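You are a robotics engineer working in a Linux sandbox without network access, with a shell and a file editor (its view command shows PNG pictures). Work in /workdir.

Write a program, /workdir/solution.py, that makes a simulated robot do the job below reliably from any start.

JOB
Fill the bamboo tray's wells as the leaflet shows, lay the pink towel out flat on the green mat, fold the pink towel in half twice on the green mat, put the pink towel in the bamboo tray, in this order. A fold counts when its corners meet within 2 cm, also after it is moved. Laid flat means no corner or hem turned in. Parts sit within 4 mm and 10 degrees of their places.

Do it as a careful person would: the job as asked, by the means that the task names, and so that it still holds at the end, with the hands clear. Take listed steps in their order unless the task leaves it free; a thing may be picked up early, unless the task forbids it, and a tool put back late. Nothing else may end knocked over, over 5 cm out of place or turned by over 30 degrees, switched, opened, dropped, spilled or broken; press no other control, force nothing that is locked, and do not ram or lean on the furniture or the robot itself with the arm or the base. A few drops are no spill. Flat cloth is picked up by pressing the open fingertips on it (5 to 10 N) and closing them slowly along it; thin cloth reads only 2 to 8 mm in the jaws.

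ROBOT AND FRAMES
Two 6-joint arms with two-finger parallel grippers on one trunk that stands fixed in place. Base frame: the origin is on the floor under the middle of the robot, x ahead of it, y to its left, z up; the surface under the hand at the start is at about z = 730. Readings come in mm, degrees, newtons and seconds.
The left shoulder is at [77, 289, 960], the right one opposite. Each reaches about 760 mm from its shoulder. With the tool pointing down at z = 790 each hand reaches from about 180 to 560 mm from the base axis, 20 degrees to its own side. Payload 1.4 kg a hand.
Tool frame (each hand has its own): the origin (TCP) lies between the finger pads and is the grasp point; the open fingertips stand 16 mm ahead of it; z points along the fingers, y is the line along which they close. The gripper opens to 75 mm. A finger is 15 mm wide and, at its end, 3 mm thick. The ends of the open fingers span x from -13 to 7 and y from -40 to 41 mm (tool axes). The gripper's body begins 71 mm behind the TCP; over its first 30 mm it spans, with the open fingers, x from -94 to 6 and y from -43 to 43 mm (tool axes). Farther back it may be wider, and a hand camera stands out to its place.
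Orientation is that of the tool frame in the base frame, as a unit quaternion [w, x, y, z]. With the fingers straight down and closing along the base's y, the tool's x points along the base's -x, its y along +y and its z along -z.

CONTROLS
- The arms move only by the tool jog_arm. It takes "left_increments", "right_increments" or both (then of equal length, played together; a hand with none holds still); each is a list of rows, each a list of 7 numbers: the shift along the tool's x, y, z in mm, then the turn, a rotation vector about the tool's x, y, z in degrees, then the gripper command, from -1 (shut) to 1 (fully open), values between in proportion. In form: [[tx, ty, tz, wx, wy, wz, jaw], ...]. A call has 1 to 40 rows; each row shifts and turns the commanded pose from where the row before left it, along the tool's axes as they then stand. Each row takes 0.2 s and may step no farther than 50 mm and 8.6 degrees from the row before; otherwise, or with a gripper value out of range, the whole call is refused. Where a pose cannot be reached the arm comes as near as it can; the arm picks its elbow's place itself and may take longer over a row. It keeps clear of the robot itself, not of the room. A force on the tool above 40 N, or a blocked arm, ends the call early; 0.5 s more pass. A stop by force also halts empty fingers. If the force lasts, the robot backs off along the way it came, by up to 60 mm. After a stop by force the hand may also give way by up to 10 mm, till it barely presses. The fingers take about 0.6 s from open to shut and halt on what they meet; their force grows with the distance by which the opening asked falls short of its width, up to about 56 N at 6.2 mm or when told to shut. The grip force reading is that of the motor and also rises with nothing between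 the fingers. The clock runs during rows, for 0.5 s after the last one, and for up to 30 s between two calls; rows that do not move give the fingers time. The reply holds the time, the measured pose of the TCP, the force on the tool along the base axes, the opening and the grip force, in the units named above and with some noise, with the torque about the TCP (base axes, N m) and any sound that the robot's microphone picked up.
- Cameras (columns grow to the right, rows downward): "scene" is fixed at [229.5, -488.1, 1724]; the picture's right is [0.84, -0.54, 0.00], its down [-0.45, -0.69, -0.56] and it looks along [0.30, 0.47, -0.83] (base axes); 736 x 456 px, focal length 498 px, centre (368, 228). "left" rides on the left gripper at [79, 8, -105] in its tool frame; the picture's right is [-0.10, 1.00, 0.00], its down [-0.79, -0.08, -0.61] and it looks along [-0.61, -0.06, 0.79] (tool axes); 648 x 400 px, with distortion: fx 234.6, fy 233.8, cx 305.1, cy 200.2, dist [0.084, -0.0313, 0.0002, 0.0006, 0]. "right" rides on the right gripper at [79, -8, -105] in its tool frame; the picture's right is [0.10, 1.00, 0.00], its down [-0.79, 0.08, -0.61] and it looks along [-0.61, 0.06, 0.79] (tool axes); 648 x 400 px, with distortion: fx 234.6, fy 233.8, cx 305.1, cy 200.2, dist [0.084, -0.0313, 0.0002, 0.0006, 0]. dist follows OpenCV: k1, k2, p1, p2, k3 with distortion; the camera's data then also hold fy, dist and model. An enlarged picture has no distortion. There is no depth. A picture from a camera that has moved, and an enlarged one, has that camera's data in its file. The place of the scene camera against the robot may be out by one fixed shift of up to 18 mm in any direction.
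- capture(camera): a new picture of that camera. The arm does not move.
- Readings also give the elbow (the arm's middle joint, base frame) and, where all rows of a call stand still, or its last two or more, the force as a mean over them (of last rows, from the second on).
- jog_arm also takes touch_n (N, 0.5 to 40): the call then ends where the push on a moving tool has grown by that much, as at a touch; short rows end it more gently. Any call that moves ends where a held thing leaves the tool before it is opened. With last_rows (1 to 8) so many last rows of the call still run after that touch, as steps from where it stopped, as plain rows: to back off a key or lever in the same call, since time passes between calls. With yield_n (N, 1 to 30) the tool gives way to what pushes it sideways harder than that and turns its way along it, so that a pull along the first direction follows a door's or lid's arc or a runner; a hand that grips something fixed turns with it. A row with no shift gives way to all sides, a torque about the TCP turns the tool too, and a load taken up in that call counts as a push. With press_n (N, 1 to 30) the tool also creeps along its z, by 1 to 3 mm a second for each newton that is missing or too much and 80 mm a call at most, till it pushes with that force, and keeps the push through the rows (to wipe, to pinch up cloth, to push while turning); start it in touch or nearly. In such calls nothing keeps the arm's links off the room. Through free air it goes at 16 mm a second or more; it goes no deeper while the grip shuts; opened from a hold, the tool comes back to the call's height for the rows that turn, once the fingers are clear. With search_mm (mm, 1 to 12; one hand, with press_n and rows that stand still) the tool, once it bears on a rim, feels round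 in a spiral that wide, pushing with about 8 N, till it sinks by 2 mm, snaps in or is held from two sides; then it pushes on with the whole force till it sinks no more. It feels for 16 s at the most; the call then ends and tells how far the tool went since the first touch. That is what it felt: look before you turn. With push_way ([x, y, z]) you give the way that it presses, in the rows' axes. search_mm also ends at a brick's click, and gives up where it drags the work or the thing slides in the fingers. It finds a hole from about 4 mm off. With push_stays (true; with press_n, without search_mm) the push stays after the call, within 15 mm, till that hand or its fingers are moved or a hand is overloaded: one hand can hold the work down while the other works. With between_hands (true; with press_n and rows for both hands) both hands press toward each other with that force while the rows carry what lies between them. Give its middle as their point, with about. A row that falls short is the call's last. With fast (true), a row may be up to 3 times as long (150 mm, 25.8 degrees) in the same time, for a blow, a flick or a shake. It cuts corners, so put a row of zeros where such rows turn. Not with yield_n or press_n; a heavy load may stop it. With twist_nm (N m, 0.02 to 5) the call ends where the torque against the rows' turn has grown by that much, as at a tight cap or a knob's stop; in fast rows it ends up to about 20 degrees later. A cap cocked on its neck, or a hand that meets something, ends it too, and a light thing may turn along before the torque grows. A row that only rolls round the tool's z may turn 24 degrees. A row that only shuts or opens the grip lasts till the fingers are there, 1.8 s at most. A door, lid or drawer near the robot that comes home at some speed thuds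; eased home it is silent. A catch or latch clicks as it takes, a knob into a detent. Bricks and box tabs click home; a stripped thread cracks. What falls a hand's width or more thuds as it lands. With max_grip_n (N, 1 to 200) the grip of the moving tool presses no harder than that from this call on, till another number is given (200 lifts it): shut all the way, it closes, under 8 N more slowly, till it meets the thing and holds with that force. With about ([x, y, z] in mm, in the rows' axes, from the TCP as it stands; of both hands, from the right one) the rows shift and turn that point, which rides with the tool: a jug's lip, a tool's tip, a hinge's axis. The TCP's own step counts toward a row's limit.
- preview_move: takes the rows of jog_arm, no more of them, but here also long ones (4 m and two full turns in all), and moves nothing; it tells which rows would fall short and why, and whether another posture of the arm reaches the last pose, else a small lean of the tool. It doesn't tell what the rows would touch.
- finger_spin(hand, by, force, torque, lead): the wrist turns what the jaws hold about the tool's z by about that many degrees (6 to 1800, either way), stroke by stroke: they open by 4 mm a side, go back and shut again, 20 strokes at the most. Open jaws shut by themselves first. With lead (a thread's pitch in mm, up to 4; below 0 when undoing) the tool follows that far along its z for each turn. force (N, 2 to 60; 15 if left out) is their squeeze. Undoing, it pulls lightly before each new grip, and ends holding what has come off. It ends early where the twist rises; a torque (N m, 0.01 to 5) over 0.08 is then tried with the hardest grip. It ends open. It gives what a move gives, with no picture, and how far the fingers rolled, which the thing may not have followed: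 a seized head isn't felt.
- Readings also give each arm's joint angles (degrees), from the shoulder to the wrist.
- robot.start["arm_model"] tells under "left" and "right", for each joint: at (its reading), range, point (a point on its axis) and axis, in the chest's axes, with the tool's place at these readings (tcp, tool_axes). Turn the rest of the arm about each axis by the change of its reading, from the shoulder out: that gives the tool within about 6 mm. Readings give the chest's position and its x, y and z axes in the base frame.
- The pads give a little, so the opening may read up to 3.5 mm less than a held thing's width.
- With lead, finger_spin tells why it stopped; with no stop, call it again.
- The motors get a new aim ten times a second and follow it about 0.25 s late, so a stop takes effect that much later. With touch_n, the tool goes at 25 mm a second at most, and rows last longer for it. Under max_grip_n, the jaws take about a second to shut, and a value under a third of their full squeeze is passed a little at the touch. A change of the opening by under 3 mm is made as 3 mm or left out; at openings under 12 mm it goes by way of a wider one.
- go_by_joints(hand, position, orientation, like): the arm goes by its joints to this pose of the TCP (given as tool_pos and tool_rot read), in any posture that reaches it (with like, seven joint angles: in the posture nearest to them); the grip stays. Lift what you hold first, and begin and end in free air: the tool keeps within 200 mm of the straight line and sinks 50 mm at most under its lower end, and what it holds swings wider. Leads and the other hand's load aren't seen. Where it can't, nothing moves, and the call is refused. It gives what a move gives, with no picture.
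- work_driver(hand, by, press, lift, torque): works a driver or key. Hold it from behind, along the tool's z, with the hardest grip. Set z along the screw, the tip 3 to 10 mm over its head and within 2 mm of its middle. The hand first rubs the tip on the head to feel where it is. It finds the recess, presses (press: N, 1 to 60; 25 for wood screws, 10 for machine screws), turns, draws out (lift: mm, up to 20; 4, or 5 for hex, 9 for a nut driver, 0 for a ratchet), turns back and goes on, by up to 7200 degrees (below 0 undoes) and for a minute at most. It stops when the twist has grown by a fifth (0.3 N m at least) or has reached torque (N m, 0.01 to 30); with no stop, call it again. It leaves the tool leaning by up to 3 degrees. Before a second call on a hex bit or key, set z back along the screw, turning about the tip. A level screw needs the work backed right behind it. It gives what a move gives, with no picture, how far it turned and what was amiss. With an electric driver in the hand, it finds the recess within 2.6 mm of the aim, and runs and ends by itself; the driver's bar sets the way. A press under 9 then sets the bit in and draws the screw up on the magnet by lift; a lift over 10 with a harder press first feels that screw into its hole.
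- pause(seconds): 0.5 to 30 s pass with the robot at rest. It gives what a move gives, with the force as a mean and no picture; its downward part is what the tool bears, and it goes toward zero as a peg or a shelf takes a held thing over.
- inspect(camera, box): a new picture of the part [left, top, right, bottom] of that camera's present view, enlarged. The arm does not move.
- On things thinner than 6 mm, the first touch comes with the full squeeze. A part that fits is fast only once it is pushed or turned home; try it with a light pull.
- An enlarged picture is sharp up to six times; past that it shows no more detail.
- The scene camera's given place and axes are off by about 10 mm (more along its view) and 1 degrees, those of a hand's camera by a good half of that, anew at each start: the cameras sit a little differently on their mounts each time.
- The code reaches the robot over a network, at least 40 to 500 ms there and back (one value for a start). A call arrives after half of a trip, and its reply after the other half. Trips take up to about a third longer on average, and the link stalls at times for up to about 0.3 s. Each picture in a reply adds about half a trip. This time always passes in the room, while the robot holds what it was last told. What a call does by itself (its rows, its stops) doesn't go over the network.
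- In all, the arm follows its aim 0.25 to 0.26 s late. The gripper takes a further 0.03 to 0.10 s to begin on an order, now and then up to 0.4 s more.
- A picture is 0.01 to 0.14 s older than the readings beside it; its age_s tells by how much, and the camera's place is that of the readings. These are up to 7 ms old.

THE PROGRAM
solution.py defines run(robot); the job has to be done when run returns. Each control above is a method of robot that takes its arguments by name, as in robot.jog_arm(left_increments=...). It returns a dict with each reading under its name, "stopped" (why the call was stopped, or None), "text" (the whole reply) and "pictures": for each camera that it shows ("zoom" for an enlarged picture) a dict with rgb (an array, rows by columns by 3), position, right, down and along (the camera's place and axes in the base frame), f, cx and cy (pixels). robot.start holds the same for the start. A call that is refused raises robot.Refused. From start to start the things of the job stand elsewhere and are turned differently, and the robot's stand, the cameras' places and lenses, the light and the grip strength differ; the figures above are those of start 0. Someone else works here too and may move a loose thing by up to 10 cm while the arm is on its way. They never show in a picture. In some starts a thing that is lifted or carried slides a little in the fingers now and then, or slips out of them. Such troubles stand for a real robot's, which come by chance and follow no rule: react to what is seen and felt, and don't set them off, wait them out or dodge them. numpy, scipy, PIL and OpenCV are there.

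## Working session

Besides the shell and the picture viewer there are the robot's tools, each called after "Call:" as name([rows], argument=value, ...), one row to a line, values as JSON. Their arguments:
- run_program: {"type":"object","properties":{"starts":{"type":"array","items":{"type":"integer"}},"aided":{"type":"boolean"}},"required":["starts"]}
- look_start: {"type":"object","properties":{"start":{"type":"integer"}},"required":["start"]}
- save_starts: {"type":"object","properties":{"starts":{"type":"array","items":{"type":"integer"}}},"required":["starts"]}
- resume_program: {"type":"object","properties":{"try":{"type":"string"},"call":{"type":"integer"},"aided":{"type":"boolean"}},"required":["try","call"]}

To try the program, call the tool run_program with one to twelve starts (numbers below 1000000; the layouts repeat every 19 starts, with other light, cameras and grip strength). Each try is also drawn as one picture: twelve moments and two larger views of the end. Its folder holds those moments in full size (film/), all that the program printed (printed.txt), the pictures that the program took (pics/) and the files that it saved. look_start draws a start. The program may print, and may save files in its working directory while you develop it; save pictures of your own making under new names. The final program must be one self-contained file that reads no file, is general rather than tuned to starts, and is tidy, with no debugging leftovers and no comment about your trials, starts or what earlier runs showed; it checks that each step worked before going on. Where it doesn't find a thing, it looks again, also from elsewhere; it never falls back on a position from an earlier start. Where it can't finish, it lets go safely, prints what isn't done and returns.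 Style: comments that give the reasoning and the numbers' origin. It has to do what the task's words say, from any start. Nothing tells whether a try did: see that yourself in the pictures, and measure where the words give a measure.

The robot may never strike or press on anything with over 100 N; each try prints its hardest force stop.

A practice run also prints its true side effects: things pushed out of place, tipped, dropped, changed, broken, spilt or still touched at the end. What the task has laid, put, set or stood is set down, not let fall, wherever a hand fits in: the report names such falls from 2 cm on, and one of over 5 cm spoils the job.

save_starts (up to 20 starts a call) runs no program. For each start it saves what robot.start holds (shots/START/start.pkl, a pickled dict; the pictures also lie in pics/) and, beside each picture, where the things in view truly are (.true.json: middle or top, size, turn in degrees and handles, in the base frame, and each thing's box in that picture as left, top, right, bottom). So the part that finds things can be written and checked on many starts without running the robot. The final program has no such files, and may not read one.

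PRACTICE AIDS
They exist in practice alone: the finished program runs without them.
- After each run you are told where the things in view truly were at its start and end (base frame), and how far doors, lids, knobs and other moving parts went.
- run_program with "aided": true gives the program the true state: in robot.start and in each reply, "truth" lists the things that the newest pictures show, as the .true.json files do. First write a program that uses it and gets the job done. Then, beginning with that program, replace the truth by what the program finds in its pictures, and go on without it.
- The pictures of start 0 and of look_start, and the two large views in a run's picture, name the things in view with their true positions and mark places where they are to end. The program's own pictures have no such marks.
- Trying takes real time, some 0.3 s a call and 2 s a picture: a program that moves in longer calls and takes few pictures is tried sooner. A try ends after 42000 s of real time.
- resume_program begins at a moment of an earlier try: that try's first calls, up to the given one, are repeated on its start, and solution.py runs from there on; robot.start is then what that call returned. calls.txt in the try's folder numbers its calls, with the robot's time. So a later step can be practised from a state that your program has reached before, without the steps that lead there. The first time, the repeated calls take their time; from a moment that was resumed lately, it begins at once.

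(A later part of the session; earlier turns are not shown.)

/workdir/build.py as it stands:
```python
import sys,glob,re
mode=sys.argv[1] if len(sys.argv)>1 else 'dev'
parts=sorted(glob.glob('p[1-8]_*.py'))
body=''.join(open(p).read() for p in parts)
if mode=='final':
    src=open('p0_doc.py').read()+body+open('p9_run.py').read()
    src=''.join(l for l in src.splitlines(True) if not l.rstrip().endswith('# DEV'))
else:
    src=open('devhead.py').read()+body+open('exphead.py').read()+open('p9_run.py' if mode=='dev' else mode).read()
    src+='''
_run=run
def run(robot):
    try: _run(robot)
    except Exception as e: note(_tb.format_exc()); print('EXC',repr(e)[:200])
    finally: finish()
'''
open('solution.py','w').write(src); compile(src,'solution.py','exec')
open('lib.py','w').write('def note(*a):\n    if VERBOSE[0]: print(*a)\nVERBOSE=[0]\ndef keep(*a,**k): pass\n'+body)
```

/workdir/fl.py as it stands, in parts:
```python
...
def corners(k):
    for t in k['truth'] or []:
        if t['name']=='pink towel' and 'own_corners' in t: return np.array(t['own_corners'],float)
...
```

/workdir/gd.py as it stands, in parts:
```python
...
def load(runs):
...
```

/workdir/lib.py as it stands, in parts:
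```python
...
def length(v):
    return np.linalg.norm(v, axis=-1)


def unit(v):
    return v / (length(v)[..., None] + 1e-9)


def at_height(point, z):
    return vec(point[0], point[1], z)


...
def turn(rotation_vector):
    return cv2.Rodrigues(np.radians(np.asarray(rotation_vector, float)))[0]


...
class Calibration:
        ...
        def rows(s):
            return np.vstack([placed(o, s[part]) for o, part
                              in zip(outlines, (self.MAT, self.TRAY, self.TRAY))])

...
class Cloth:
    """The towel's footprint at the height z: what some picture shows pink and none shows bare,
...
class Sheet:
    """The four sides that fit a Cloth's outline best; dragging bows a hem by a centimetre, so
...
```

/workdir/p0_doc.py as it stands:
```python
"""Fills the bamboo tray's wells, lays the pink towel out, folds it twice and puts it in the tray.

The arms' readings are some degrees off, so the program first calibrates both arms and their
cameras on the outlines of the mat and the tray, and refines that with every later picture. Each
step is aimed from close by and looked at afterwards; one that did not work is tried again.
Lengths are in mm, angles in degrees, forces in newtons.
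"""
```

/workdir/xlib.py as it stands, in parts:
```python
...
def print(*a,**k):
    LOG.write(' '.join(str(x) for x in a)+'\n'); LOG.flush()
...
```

View /workdir/runs/112_start200/film.png

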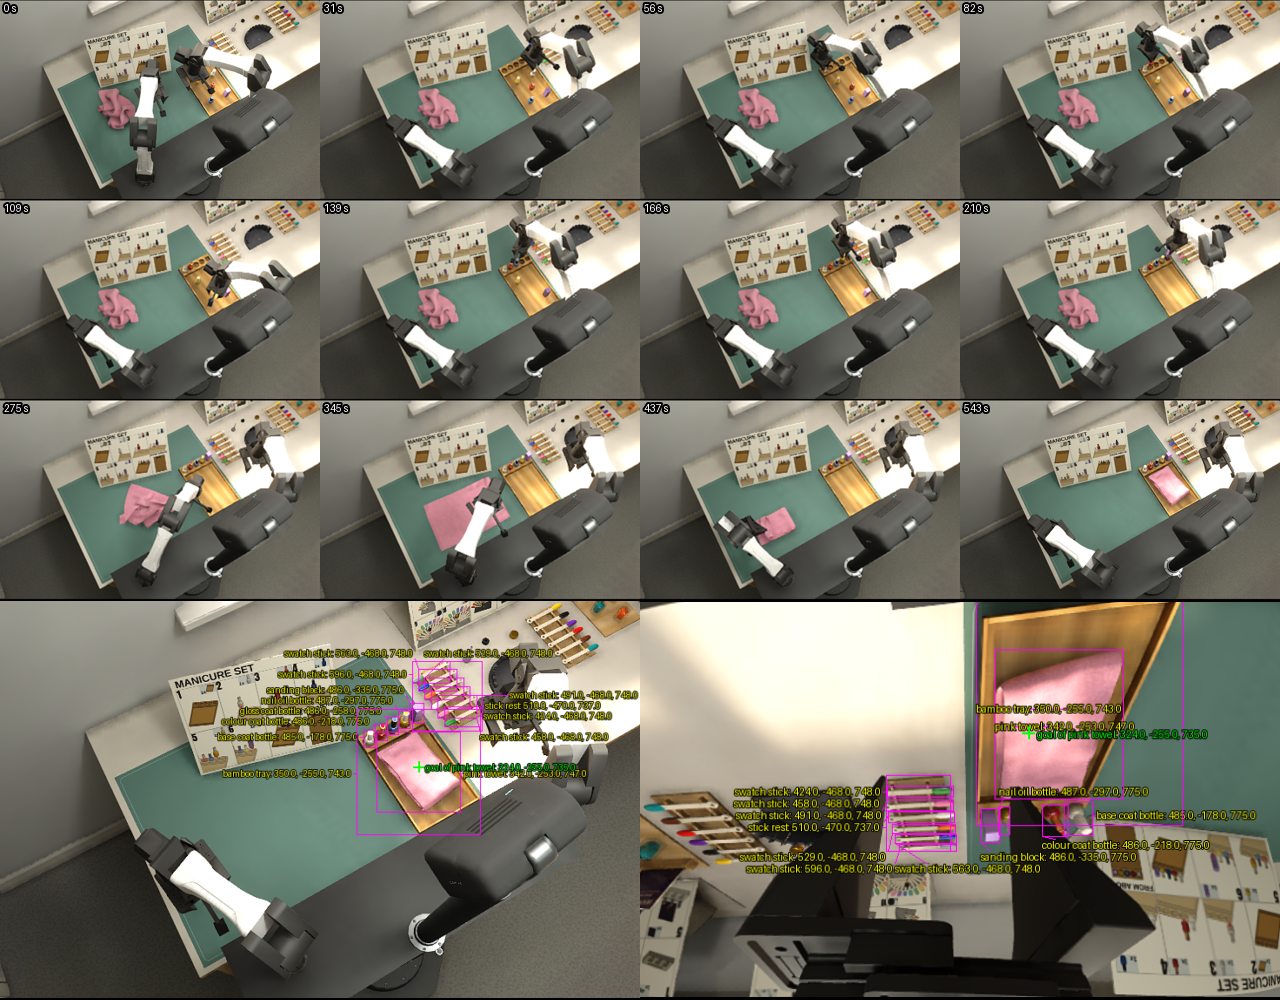

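```bash
cd /workdir && cp solution.py final_112.txt && python3 build.py dev && cp final_112.txt solution.py && python3 fl.py 109 110 111 && cat > t114.py <<'E'
import pickle,numpy as np
from lib import *
np.set_printoptions(suppress=True,linewidth=220,precision=1)
R=pickle.load(open('flips.pkl','rb')); rows=[]
for d in R:
    if 'T2' not in d: continue
    T=d['T2'][d['idx']]; o=d['outT']; c=Cloth.__new__(Cloth); c.outline=o
    sh=Sheet(c,turn(Z*-35)@unit(at_height(T.mean(0)-o.mean(0),0)))
    A=np.stack([sh.along,sh.across]).T; t=(T-sh.corners[0,0])@A; lo=(o-sh.corners[0,0])@A
    band=lo[(lo[:,1]>15)&(lo[:,1]<50)&(lo[:,0]<60),0]
    t[:,0]-=np.median(band)
    mx=max(length(a-b) for a in t for b in t); vis=max(length(a-b) for a in t[1:] for b in t[1:])
    rows.append((*t[:,0],*t[:,1],mx,vis)); print(d['run'][:3]+d['run'][9:].ljust(4),t[:,0],t[:,1],'L1+L4 %.0f L2+L3 %.0f'%(t[0,0]+t[3,0],t[1,0]+t[2,0]),'m%.0f vis %.0f'%(mx,vis))
D=np.array(rows); D=D[D[:,8]<35]
print(len(D),'L1+L4',(D[:,0]+D[:,3]).mean(),(D[:,0]+D[:,3]).std(),'L1-L4',(D[:,0]-D[:,3]).mean(),(D[:,0]-D[:,3]).std(),'L1',D[:,0].mean(),D[:,0].std())
for name,cols in (('L4',[3]),('L3,L4',[2,3]),('L2,L3,L4',[1,2,3])):
    Xm=np.c_[np.ones(len(D)),D[:,cols]-205]; w=np.linalg.lstsq(Xm,D[:,0]-205,rcond=None)[0]; print(name,w.round(2),(Xm@w-D[:,0]+205).std())
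E
python3 t114.py
```

```text
90
109143  [206.4 212.7 212.8 196.9] [16.4  6.6  3.6  0.1] L1+L4 403 L2+L3 425 m19 vis 17
109143  [204.7 201.  202.9 188.7] [7.3 0.1 2.2 7.5] L1+L4 393 L2+L3 404 m16 vis 15
109145  [201.4 206.3 211.3 196.5] [ 8.1  3.9  4.8 12.2] L1+L4 398 L2+L3 418 m17 vis 17
109147  [203.6 209.6 214.6 198.6] [11.1  4.1  8.1  2.1] L1+L4 402 L2+L3 424 m17 vis 17
109147  [209.4 198.5 208.6 195.9] [12.9 27.2  9.8  4. ] L1+L4 405 L2+L3 407 m23 vis 23
109148  [203.1 216.  212.  203.1] [9.1 6.5 7.7 8.1] L1+L4 406 L2+L3 428 m13 vis 13
109148  [201. 212. 210. 198.] [ 6.3  7.3 13.3  7.3] L1+L4 399 L2+L3 422 m14 vis 14
109150  [201.3 212.5 212.  199.2] [15.1 11.7  1.7 -1. ] L1+L4 401 L2+L3 425 m18 vis 18
109150  [201.6 210.8 214.8 201.9] [17.3  8.4  6.5  4.3] L1+L4 403 L2+L3 426 m17 vis 13
109152  [202.2 215.4 212.7 198.8] [14.9  9.4  2.3 -0.3] L1+L4 401 L2+L3 428 m19 vis 19
109152  [210.8 215.1 206.8 190.1] [19.  15.2  1.7 -3.3] L1+L4 401 L2+L3 422 m31 vis 31
109153  [194.1 189.7 210.4 195. ] [ 8.9  1.5  6.5 10. ] L1+L4 389 L2+L3 400 m21 vis 21
109153  [193.9 195.1 212.2 199. ] [10.9  5.9  2.4  9. ] L1+L4 393 L2+L3 407 m20 vis 17
109157  [202.5 210.8 208.7 198.4] [10.3  8.2  9.  10.9] L1+L4 401 L2+L3 420 m13 vis 13
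109157  [203.5 212.6 209.  192.9] [20.6 18.   8.9 10.2] L1+L4 396 L2+L3 422 m21 vis 21
109159  [204.7 212.5 212.3 197.4] [11.4  9.   0.8 -5.7] L1+L4 402 L2+L3 425 m21 vis 21
109159  [194.9 189.2 202.  190.1] [16.2  0.8 10.1 14.7] L1+L4 385 L2+L3 391 m16 vis 16
109160  [203.4 210.3 205.5 192.7] [42.3 30.8 21.8 17.4] L1+L4 396 L2+L3 416 m27 vis 22
110161  [202.1 212.1 205.1 193.1] [9.2 9.3 4.3 7.2] L1+L4 395 L2+L3 417 m19 vis 19
110162  [185.8 199.  206.4 201.2] [12.1 10.4  7.   8.6] L1+L4 387 L2+L3 405 m21 vis 8
110162  [196.7 190.8 208.2 193.1] [27.  13.9 12.7 12.2] L1+L4 390 L2+L3 399 m18 vis 17
110163  [195.4 206.6 208.4 198.1] [4.2 3.4 4.6 7.5] L1+L4 393 L2+L3 415 m13 vis 11
110163  [200.5 206.5 206.5 187.5] [14.2  6.2  4.2  4.1] L1+L4 388 L2+L3 413 m19 vis 19
110164  [200.6 210.9 209.1 201.7] [18.9 10.3  4.2 17. ] L1+L4 402 L2+L3 420 m17 vis 15
110165  [199.3 201.8 207.3 197. ] [19.4 14.6  8.  11.2] L1+L4 396 L2+L3 409 m14 vis 11
110165  [204.8 212.8 207.8 195.8] [12.5 12.5  6.5  6.6] L1+L4 401 L2+L3 421 m18 vis 18
110165  [203.4 213.7 214.  199.9] [23.9 14.3  5.3  9.8] L1+L4 403 L2+L3 428 m21 vis 15
110166  [185.9 196.1 199.  194.9] [15.  11.6 13.8 15.6] L1+L4 381 L2+L3 395 m13 vis 4
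110167  [203.  214.7 214.6 202.9] [14.5  6.   3.  11.5] L1+L4 406 L2+L3 429 m16 vis 14
110168  [193.7 204.7 207.7 202.6] [10.5  7.8  7.8 13.7] L1+L4 396 L2+L3 412 m14 vis 8
110169  [197.5 208.6 208.8 198.6] [12.1  9.9  6.9 10.2] L1+L4 396 L2+L3 417 m13 vis 11
110170  [202.4 211.6 213.3 198.4] [12.  11.2  5.3  3.5] L1+L4 401 L2+L3 425 m15 vis 15
110175  [201.4 201.4 206.8 193.4] [20.8 10.8  7.3 11. ] L1+L4 395 L2+L3 408 m15 vis 14
110179  [211.5 223.7 219.7 215.4] [25.  23.4 18.6 21.3] L1+L4 427 L2+L3 443 m12 vis 9
111171  [183.6 192.  205.2 200. ] [9.2 4.9 4.  5.6] L1+L4 384 L2+L3 397 m22 vis 13
111172  [199.6 210.  215.6 201.5] [ 4.8 -0.6  6.7  6.9] L1+L4 401 L2+L3 426 m16 vis 14
111173  [200.6 212.1 212.1 205.4] [ 8.3 10.4 10.4 12.6] L1+L4 406 L2+L3 424 m12 vis 7
111174  [200.9 210.1 214.5 200.6] [14.5 10.   3.2  0.5] L1+L4 402 L2+L3 425 m18 vis 14
111176  [202.8 213.1 210.4 203.6] [26.5 24.8 22.4 20.5] L1+L4 406 L2+L3 424 m10 vis 10
111176  [204.7 209.  211.9 200.6] [13.5  9.8 11.1 14.2] L1+L4 405 L2+L3 421 m12 vis 12
111177  [201.3 203.5 215.1 200.8] [20.4  2.5  8.4 12.4] L1+L4 402 L2+L3 419 m18 vis 15
111180  [202.8 214.  210.1 202.9] [11.3  9.   6.8  9.3] L1+L4 406 L2+L3 424 m11 vis 11
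111183  [203.5 211.1 211.5 195. ] [22.2 12.6  6.6 12.6] L1+L4 399 L2+L3 423 m17 vis 17
111185  [167.1 210.  203.8 200.2] [18.7 12.2  4.5 10.2] L1+L4 367 L2+L3 414 m43 vis 10
111188  [201.  208.1 213.1 194. ] [8.4 4.7 4.9 8.2] L1+L4 395 L2+L3 421 m19 vis 19
44 L1+L4 398.5970687957702 7.729472693694659 L1-L4 2.64261622458697 7.336325392761168 L1 200.6198425101786 5.695889737997069
L4 [-4.   0.1] 5.687976327973377
L3,L4 [-13.    1.   -0.5] 4.720620478302236
L2,L3,L4 [-12.6   0.5   0.6  -0.6] 3.4896850669895234
```

```bash
cd /workdir && head -c 900 runs/112_start190/calls.txt; echo; sed -n 1500,1506p runs/112_start190/calls.txt | cut -c1-300; ls runs/112_start190/pics | wc -l; ls runs/112_start190/pics | tail -4; cat > wells.py <<'E'
import numpy as np
U=np.array((-77.5,-37.5,2.5,42.5,80.7))
D={189:((350,-155,-90),[(486,-77,-90),(486,-118,-90),(487,-158,-94),(486,-197,-89),(486,-236,-90)]),
190:((450,-255,-90),[(587,-176,-88),(586,-217,-90),(585,-257,-90),(587,-297,-90),(585,-334,-90)]),
191:((350,-155,-90),[(487,-76,-91),(486,-117,-90),(486,-157,-90),(487,-197,-90),(486,-235,-89)]),
192:((400,-355,-90),[(535,-278,-90),(535,-317,-90),(537,-357,-90),(537,-398,-90),(536,-436,-90)]),
193:((450,-355,-90),[(587,-277,-90),(587,-317,-90),(587,-357,-90),(585,-397,-92),(587,-436,-90)]),
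194:((425,-244,-175),[(515,-373,-175),(474,-376,-175),(434,-380,-175),(396,-384,-175),(357,-386,-175)]),
195:((508,-296,-175),[(597,-426,-179),(556,-428,-175),(518,-432,-175),(478,-435,-176),(439,-439,-175)]),
196:((500,-355,-90),[(636,-277,-91),(635,-317,-90),(635,-357,-90),(637,-398,-90),(637,-435,-90)]),
197:((455,-206,-76),[(567,-98,-76),(577,-136,-75),(587,-175,-76),(598,-213,-77),(608,-250,-76)]),
198:((494,-111,161),[(524,-266,161),(487,-252,161),(448,-239,160),(409,-226,161),(375,-214,161)]),
199:((400,-305,-90),[(537,-227,-89),(537,-268,-90),(537,-307,-90),(537,-347,-90),(535,-385,-90)]),
200:((350,-255,-90),[(485,-178,-90),(486,-218,-90),(486,-258,-90),(487,-297,-93),(486,-335,-89)])}
for s,(t,p) in D.items():
    a=np.radians(t[2]); u=np.array([np.cos(a),np.sin(a)]); v=np.array([-u[1],u[0]]); p=np.array(p,float)
    print(s,'off %.1f mm'%np.linalg.norm(p[:,:2]-(t[:2]+U[:,None]*u+136*v),axis=1).max(),'turn',abs(p[:,2]-t[2]).max())
E
python3 wells.py
```

```text
1 2.9 s jog_arm
2 3.0 s capture
3 3.3 s inspect
4 3.6 s capture
5 3.9 s inspect
6 7.1 s jog_arm
7 7.2 s capture
8 7.5 s inspect
9 7.8 s capture
10 8.1 s inspect
11 12.3 s jog_arm
12 12.5 s capture
13 12.8 s inspect
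14 13.1 s capture
15 13.3 s inspect
16 16.3 s jog_arm
17 16.5 s capture
18 16.8 s inspect
19 17.1 s capture
20 17.3 s inspect
21 24.9 s jog_arm
22 25.1 s capture
23 29.3 s jog_arm
24 29.5 s capture
25 33.8 s jog_arm
26 34.0 s capture
27 34.3 s inspect
28 36.7 s jog_arm
29 36.9 s capture
30 39.6 s jog_arm
31 39.8 s inspect
32 41.9 s jog_arm
33 42.1 s inspect
34 44.7 s jog_arm
35 47.0 s jog_arm
36 47.1 s capture
37 47.5 s inspect
38 49.9 s jog_arm
39 51.2 s jog_arm
40 51.4 s capture
41 53.0 s jog_arm
42 54.7 s jog_arm
43 57.4 s jog_arm
44 59.5 s jog_arm
45 61.7 s jog_arm
46 63.4 s jog_arm
47 63.6 s capture
48 63.9 s inspect
49 67.4 s jog_arm
50 67.6 s capture
51 70.6 s jog_arm
5
1500 3294.2 s jog_arm
1501 3297.0 s jog_arm
1502 3297.1 s capture
1503 3299.2 s jog_arm
1504 3300.0 s jog_arm
1505 3302.3 s jog_arm
1506 3304.6 s jog_arm
942
983_left.json
983_left.png
990_right.json
990_right.png
189 off 1.1 mm turn 4.0
190 off 2.0 mm turn 2.0
191 off 1.8 mm turn 1.0
192 off 1.1 mm turn 0.0
193 off 1.1 mm turn 2.0
194 off 1.7 mm turn 0.0
195 off 1.3 mm turn 4.0
196 off 1.2 mm turn 1.0
197 off 2.1 mm turn 1.0
198 off 1.8 mm turn 1.0
199 off 1.2 mm turn 1.0
200 off 1.1 mm turn 3.0
```

```bash
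cd /workdir && grep -nE "#" solution.py | grep -vE "# -----" | grep -iE "often|twice|trial|run\b|runs|start|measured|found|seen|tend|usual|mostly|likel" | cut -c1-170; echo ---; grep -nE "often|twice as|likeliest|usually" solution.py | cut -c1-170
```

```text
100:# The arms. The links are the distances between the joint points of robot.start["arm_model"].
327:# The mat and the tray, as measured in enlarged pictures. The tray's frame has u along the row of
483:        self.state[self.TRAY] = (-5000, 0, 0)  # out of all pictures until it is found
633:# How far friction leaves each joint behind its command, measured on moves through free air.
908:    found = best[0] > 35 * len(pictures)  # a true fit has 60 points a picture or more
1319:    # the top is also sought where the part was seen before.
1536:TOWEL_LONG, TOWEL_SHORT = 418.0, 276.0  # measured on the towel lying flat
2156:                # Laid outward, the towel comes to lie flat twice as often. But where a side has
2167:            # The narrowest bite that holds is the likeliest to hold one layer only.
2292:# opening. Four millimetres nearer the end, the ridge would run across the whole strip and part the
2294:# With six less of opening, the lower layer would often stay behind.
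2333:    # The pinch drags the strip by 10 to 25 mm, so its left end is measured again half way, with the
2491:    for hand in HANDS:  # told only to shut, the jaws often halt on the ridge with a fifth of that
2496:        hurry = moves_left < 10  # starting anew takes up to ten moves
---
2156:                # Laid outward, the towel comes to lie flat twice as often. But where a side has
2167:            # The narrowest bite that holds is the likeliest to hold one layer only.
2177:        that, it often shows a long hem. A corner is sharp and sticks far out. False if the left hand
2294:# With six less of opening, the lower layer would often stay behind.
2491:    for hand in HANDS:  # told only to shut, the jaws often halt on the ridge with a fifth of that
```

```bash
cd /workdir && cmp solution.py final_112.txt && echo same && wc solution.py && ls -la | head -80 && cat build.py && cat lint.py
```

```text
same
  2554  17967 134442 solution.py
total 475980
drwxr-xr-x   7 agent agent      4096 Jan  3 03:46 .
drwxr-xr-x  22 root  root       4096 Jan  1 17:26 ..
-rw-r--r--   1 agent agent    133799 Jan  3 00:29 before_wrap.txt
-rw-r--r--   1 agent agent       785 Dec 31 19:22 build.py
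-rw-r--r--   1 agent agent       450 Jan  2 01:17 cm.py
-rw-r--r--   1 agent agent      1325 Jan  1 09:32 cv.py
-rw-r--r--   1 agent agent      1214 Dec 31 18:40 dev.py
-rw-r--r--   1 agent agent      3594 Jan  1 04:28 devhead.py
-rw-r--r--   1 agent agent      1221 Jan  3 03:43 ends.py
-rw-r--r--   1 agent agent       170 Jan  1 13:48 exp.py
-rw-r--r--   1 agent agent      2858 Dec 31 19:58 exp_flat1.py
-rw-r--r--   1 agent agent      1027 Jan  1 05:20 exp_flip.py
-rw-r--r--   1 agent agent       592 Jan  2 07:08 exp_fold.py
-rw-r--r--   1 agent agent      1863 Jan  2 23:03 exp_full.py
-rw-r--r--   1 agent agent       569 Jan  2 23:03 exp_head.txt
-rw-r--r--   1 agent agent      1344 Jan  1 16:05 exp_hem.py
-rw-r--r--   1 agent agent      1422 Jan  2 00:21 exp_lay.py
-rw-r--r--   1 agent agent      1047 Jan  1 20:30 exp_open.py
-rw-r--r--   1 agent agent      1113 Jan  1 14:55 exp_prev.py
-rw-r--r--   1 agent agent       523 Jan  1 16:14 exp_put.py
-rw-r--r--   1 agent agent      2272 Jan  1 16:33 exp_put2.py
-rw-r--r--   1 agent agent      2225 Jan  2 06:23 exp_samp.py
-rw-r--r--   1 agent agent      8043 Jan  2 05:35 exphead.py
-rw-r--r--   1 agent agent      9329 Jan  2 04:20 exphead_104.txt
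-rw-r--r--   1 agent agent    134442 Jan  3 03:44 final_112.txt
-rw-r--r--   1 agent agent      5109 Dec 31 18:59 fit0.py
-rw-r--r--   1 agent agent      2405 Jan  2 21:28 fl.py
-rw-r--r--   1 agent agent     51276 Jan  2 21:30 flats.pkl
-rw-r--r--   1 agent agent   2792005 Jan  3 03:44 flips.pkl
-rw-r--r--   1 agent agent   3296943 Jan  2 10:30 flips_old.pkl
-rw-r--r--   1 agent agent 390451840 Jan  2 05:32 gate.pkl
-rw-r--r--   1 agent agent      1111 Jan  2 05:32 gd.py
-rw-r--r--   1 agent agent   1418423 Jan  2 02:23 heaps.pkl
-rw-r--r--   1 agent agent      1756 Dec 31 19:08 kv.py
-rwxr-xr-x   1 agent agent       222 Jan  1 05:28 last
-rw-r--r--   1 agent agent     40381 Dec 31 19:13 layouts.pkl
-rwxr-xr-x   1 agent agent       177 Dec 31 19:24 lg
-rw-r--r--   1 agent agent    136625 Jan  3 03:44 lib.py
-rw-r--r--   1 agent agent      1096 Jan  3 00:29 lint.py
-rw-r--r--   1 agent agent       452 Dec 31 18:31 montage.py
-rw-r--r--   1 agent agent       593 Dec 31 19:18 mv.py
-rw-r--r--   1 agent agent       668 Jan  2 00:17 off.py
-rw-r--r--   1 agent agent      9389 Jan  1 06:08 old_exphead.txt
-rw-r--r--   1 agent agent      9567 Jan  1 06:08 old_p5.txt
-rw-r--r--   1 agent agent       443 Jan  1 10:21 p0_doc.py
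-rw-r--r--   1 agent agent      5343 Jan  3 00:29 p1_base.py
-rw-r--r--   1 agent agent     23345 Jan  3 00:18 p2_111.txt
-rw-r--r--   1 agent agent     22920 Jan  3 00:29 p2_see.py
-rw-r--r--   1 agent agent     21772 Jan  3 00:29 p3_move.py
-rw-r--r--   1 agent agent     26198 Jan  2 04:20 p4_104.txt
-rw-r--r--   1 agent agent     26849 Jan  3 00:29 p4_parts.py
-rw-r--r--   1 agent agent     14037 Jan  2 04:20 p5_104.txt
-rw-r--r--   1 agent agent     15759 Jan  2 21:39 p5_109.txt
-rw-r--r--   1 agent agent     15792 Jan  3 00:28 p5_111.txt
-rw-r--r--   1 agent agent     16777 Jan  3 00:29 p5_towel.py
-rw-r--r--   1 agent agent     29313 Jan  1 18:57 p6_094.txt
-rw-r--r--   1 agent agent     28679 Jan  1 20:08 p6_095.txt
-rw-r--r--   1 agent agent     31526 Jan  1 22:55 p6_101.txt
-rw-r--r--   1 agent agent     30902 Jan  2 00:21 p6_102.txt
-rw-r--r--   1 agent agent     35321 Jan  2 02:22 p6_103.txt
-rw-r--r--   1 agent agent     37298 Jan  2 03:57 p6_104.txt
-rw-r--r--   1 agent agent     37923 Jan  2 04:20 p6_105.txt
-rw-r--r--   1 agent agent     38380 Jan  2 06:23 p6_106.txt
-rw-r--r--   1 agent agent     39097 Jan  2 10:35 p6_108.txt
-rw-r--r--   1 agent agent     40638 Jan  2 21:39 p6_109.txt
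-rw-r--r--   1 agent agent     41823 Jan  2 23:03 p6_110.txt
-rw-r--r--   1 agent agent     41997 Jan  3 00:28 p6_111.txt
-rw-r--r--   1 agent agent     42886 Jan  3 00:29 p6_cloth.py
-rw-r--r--   1 agent agent      1294 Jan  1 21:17 p9_run.py
-rw-r--r--   1 agent agent  85072687 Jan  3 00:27 packs.pkl
drwxr-xr-x   2 agent agent      4096 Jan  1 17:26 pics
-rw-r--r--   1 agent agent     64435 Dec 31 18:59 poses.pkl
-rw-r--r--   1 agent agent      1200 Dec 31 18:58 poses13.pkl
-rw-r--r--   1 agent agent       723 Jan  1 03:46 ps.py
-rw-r--r--   1 agent agent      1955 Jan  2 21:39 qs.py
-rw-r--r--   1 agent agent         0 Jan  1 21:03 queue.txt
drwxr-xr-x 320 agent agent     12288 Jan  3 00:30 runs
drwxr-xr-x  41 agent agent      4096 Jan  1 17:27 shots
import sys,glob,re
mode=sys.argv[1] if len(sys.argv)>1 else 'dev'
parts=sorted(glob.glob('p[1-8]_*.py'))
body=''.join(open(p).read() for p in parts)
if mode=='final':
    src=open('p0_doc.py').read()+body+open('p9_run.py').read()
    src=''.join(l for l in src.splitlines(True) if not l.rstrip().endswith('# DEV'))
else:
    src=open('devhead.py').read()+body+open('exphead.py').read()+open('p9_run.py' if mode=='dev' else mode).read()
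    src+='''
_run=run
def run(robot):
    try: _run(robot)
    except Exception as e: note(_tb.format_exc()); print('EXC',repr(e)[:200])
    finally: finish()
'''
open('solution.py','w').write(src); compile(src,'solution.py','exec')
open('lib.py','w').write('def note(*a):\n    if VERBOSE[0]: print(*a)\nVERBOSE=[0]\ndef keep(*a,**k): pass\n'+body)
import ast,builtins,symtable,collections,re
src=open('solution.py').read(); t=ast.parse(src)
top=symtable.symtable(src,'s','exec'); defined={s.get_name() for s in top.get_symbols() if s.is_assigned() or s.is_imported() or s.is_namespace()}
def walk(tb):
    for s in tb.get_symbols():
        if s.is_global() and s.is_referenced() and s.get_name() not in defined and not hasattr(builtins,s.get_name()): print('UNDEFINED',s.get_name(),tb.get_name())
    for c in tb.get_children(): walk(c)
walk(top)
for n in sorted(defined):
    if len(re.findall(r'\b'+n+r'\b',src))<2: print('unused global',n)
for f in ast.walk(t):
    if isinstance(f,ast.FunctionDef):
        if len(re.findall(r'\b'+f.name+r'\b',src))<2 and not f.name.startswith('__'): print('unused def',f.name)
        st=collections.Counter(); ld=collections.Counter()
        for n in ast.walk(f):
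            if isinstance(n,ast.Name): (st if isinstance(n.ctx,ast.Store) else ld)[n.id]+=1
        for a in f.args.args: st[a.arg]+=1
        for k in st:
            if not ld[k] and k not in('_','self'): print('unused local',f.name,k)
```

```bash
cd /workdir && grep -n -i -E "often|trial|earlier|start [0-9]|runs? show|was seen|were seen|measured|in practice|mostly|usually|seldom|rarely" solution.py | head -60
```

```text
327:# The mat and the tray, as measured in enlarged pictures. The tray's frame has u along the row of
553:        """Places the camera on its mount so that the fingertips show where they were seen."""
633:# How far friction leaves each joint behind its command, measured on moves through free air.
975:def look_over(rig, points, earlier=(), backs=(30, 110, 190, 270), heights=(380, 310)):
977:    and from another side than the earlier pictures did, and gives the picture. The camera may stand
994:            fresh = min([length(eye - picture.place) for picture in earlier] + [220]) / 220
1200:def view_tray(rig, earlier=()):
1206:        pictures = [look_over(rig, corners, earlier)]
1209:        pictures.append(look_over(rig, corners, [*earlier, *pictures]))
1319:    # the top is also sought where the part was seen before.
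1536:TOWEL_LONG, TOWEL_SHORT = 418.0, 276.0  # measured on the towel lying flat
2156:                # Laid outward, the towel comes to lie flat twice as often. But where a side has
2177:        that, it often shows a long hem. A corner is sharp and sticks far out. False if the left hand
2260:        """An error here counts twice in the fold, so the hem is measured again from close by."""
2294:# With six less of opening, the lower layer would often stay behind.
2333:    # The pinch drags the strip by 10 to 25 mm, so its left end is measured again half way, with the
2491:    for hand in HANDS:  # told only to shut, the jaws often halt on the ridge with a fifth of that
```

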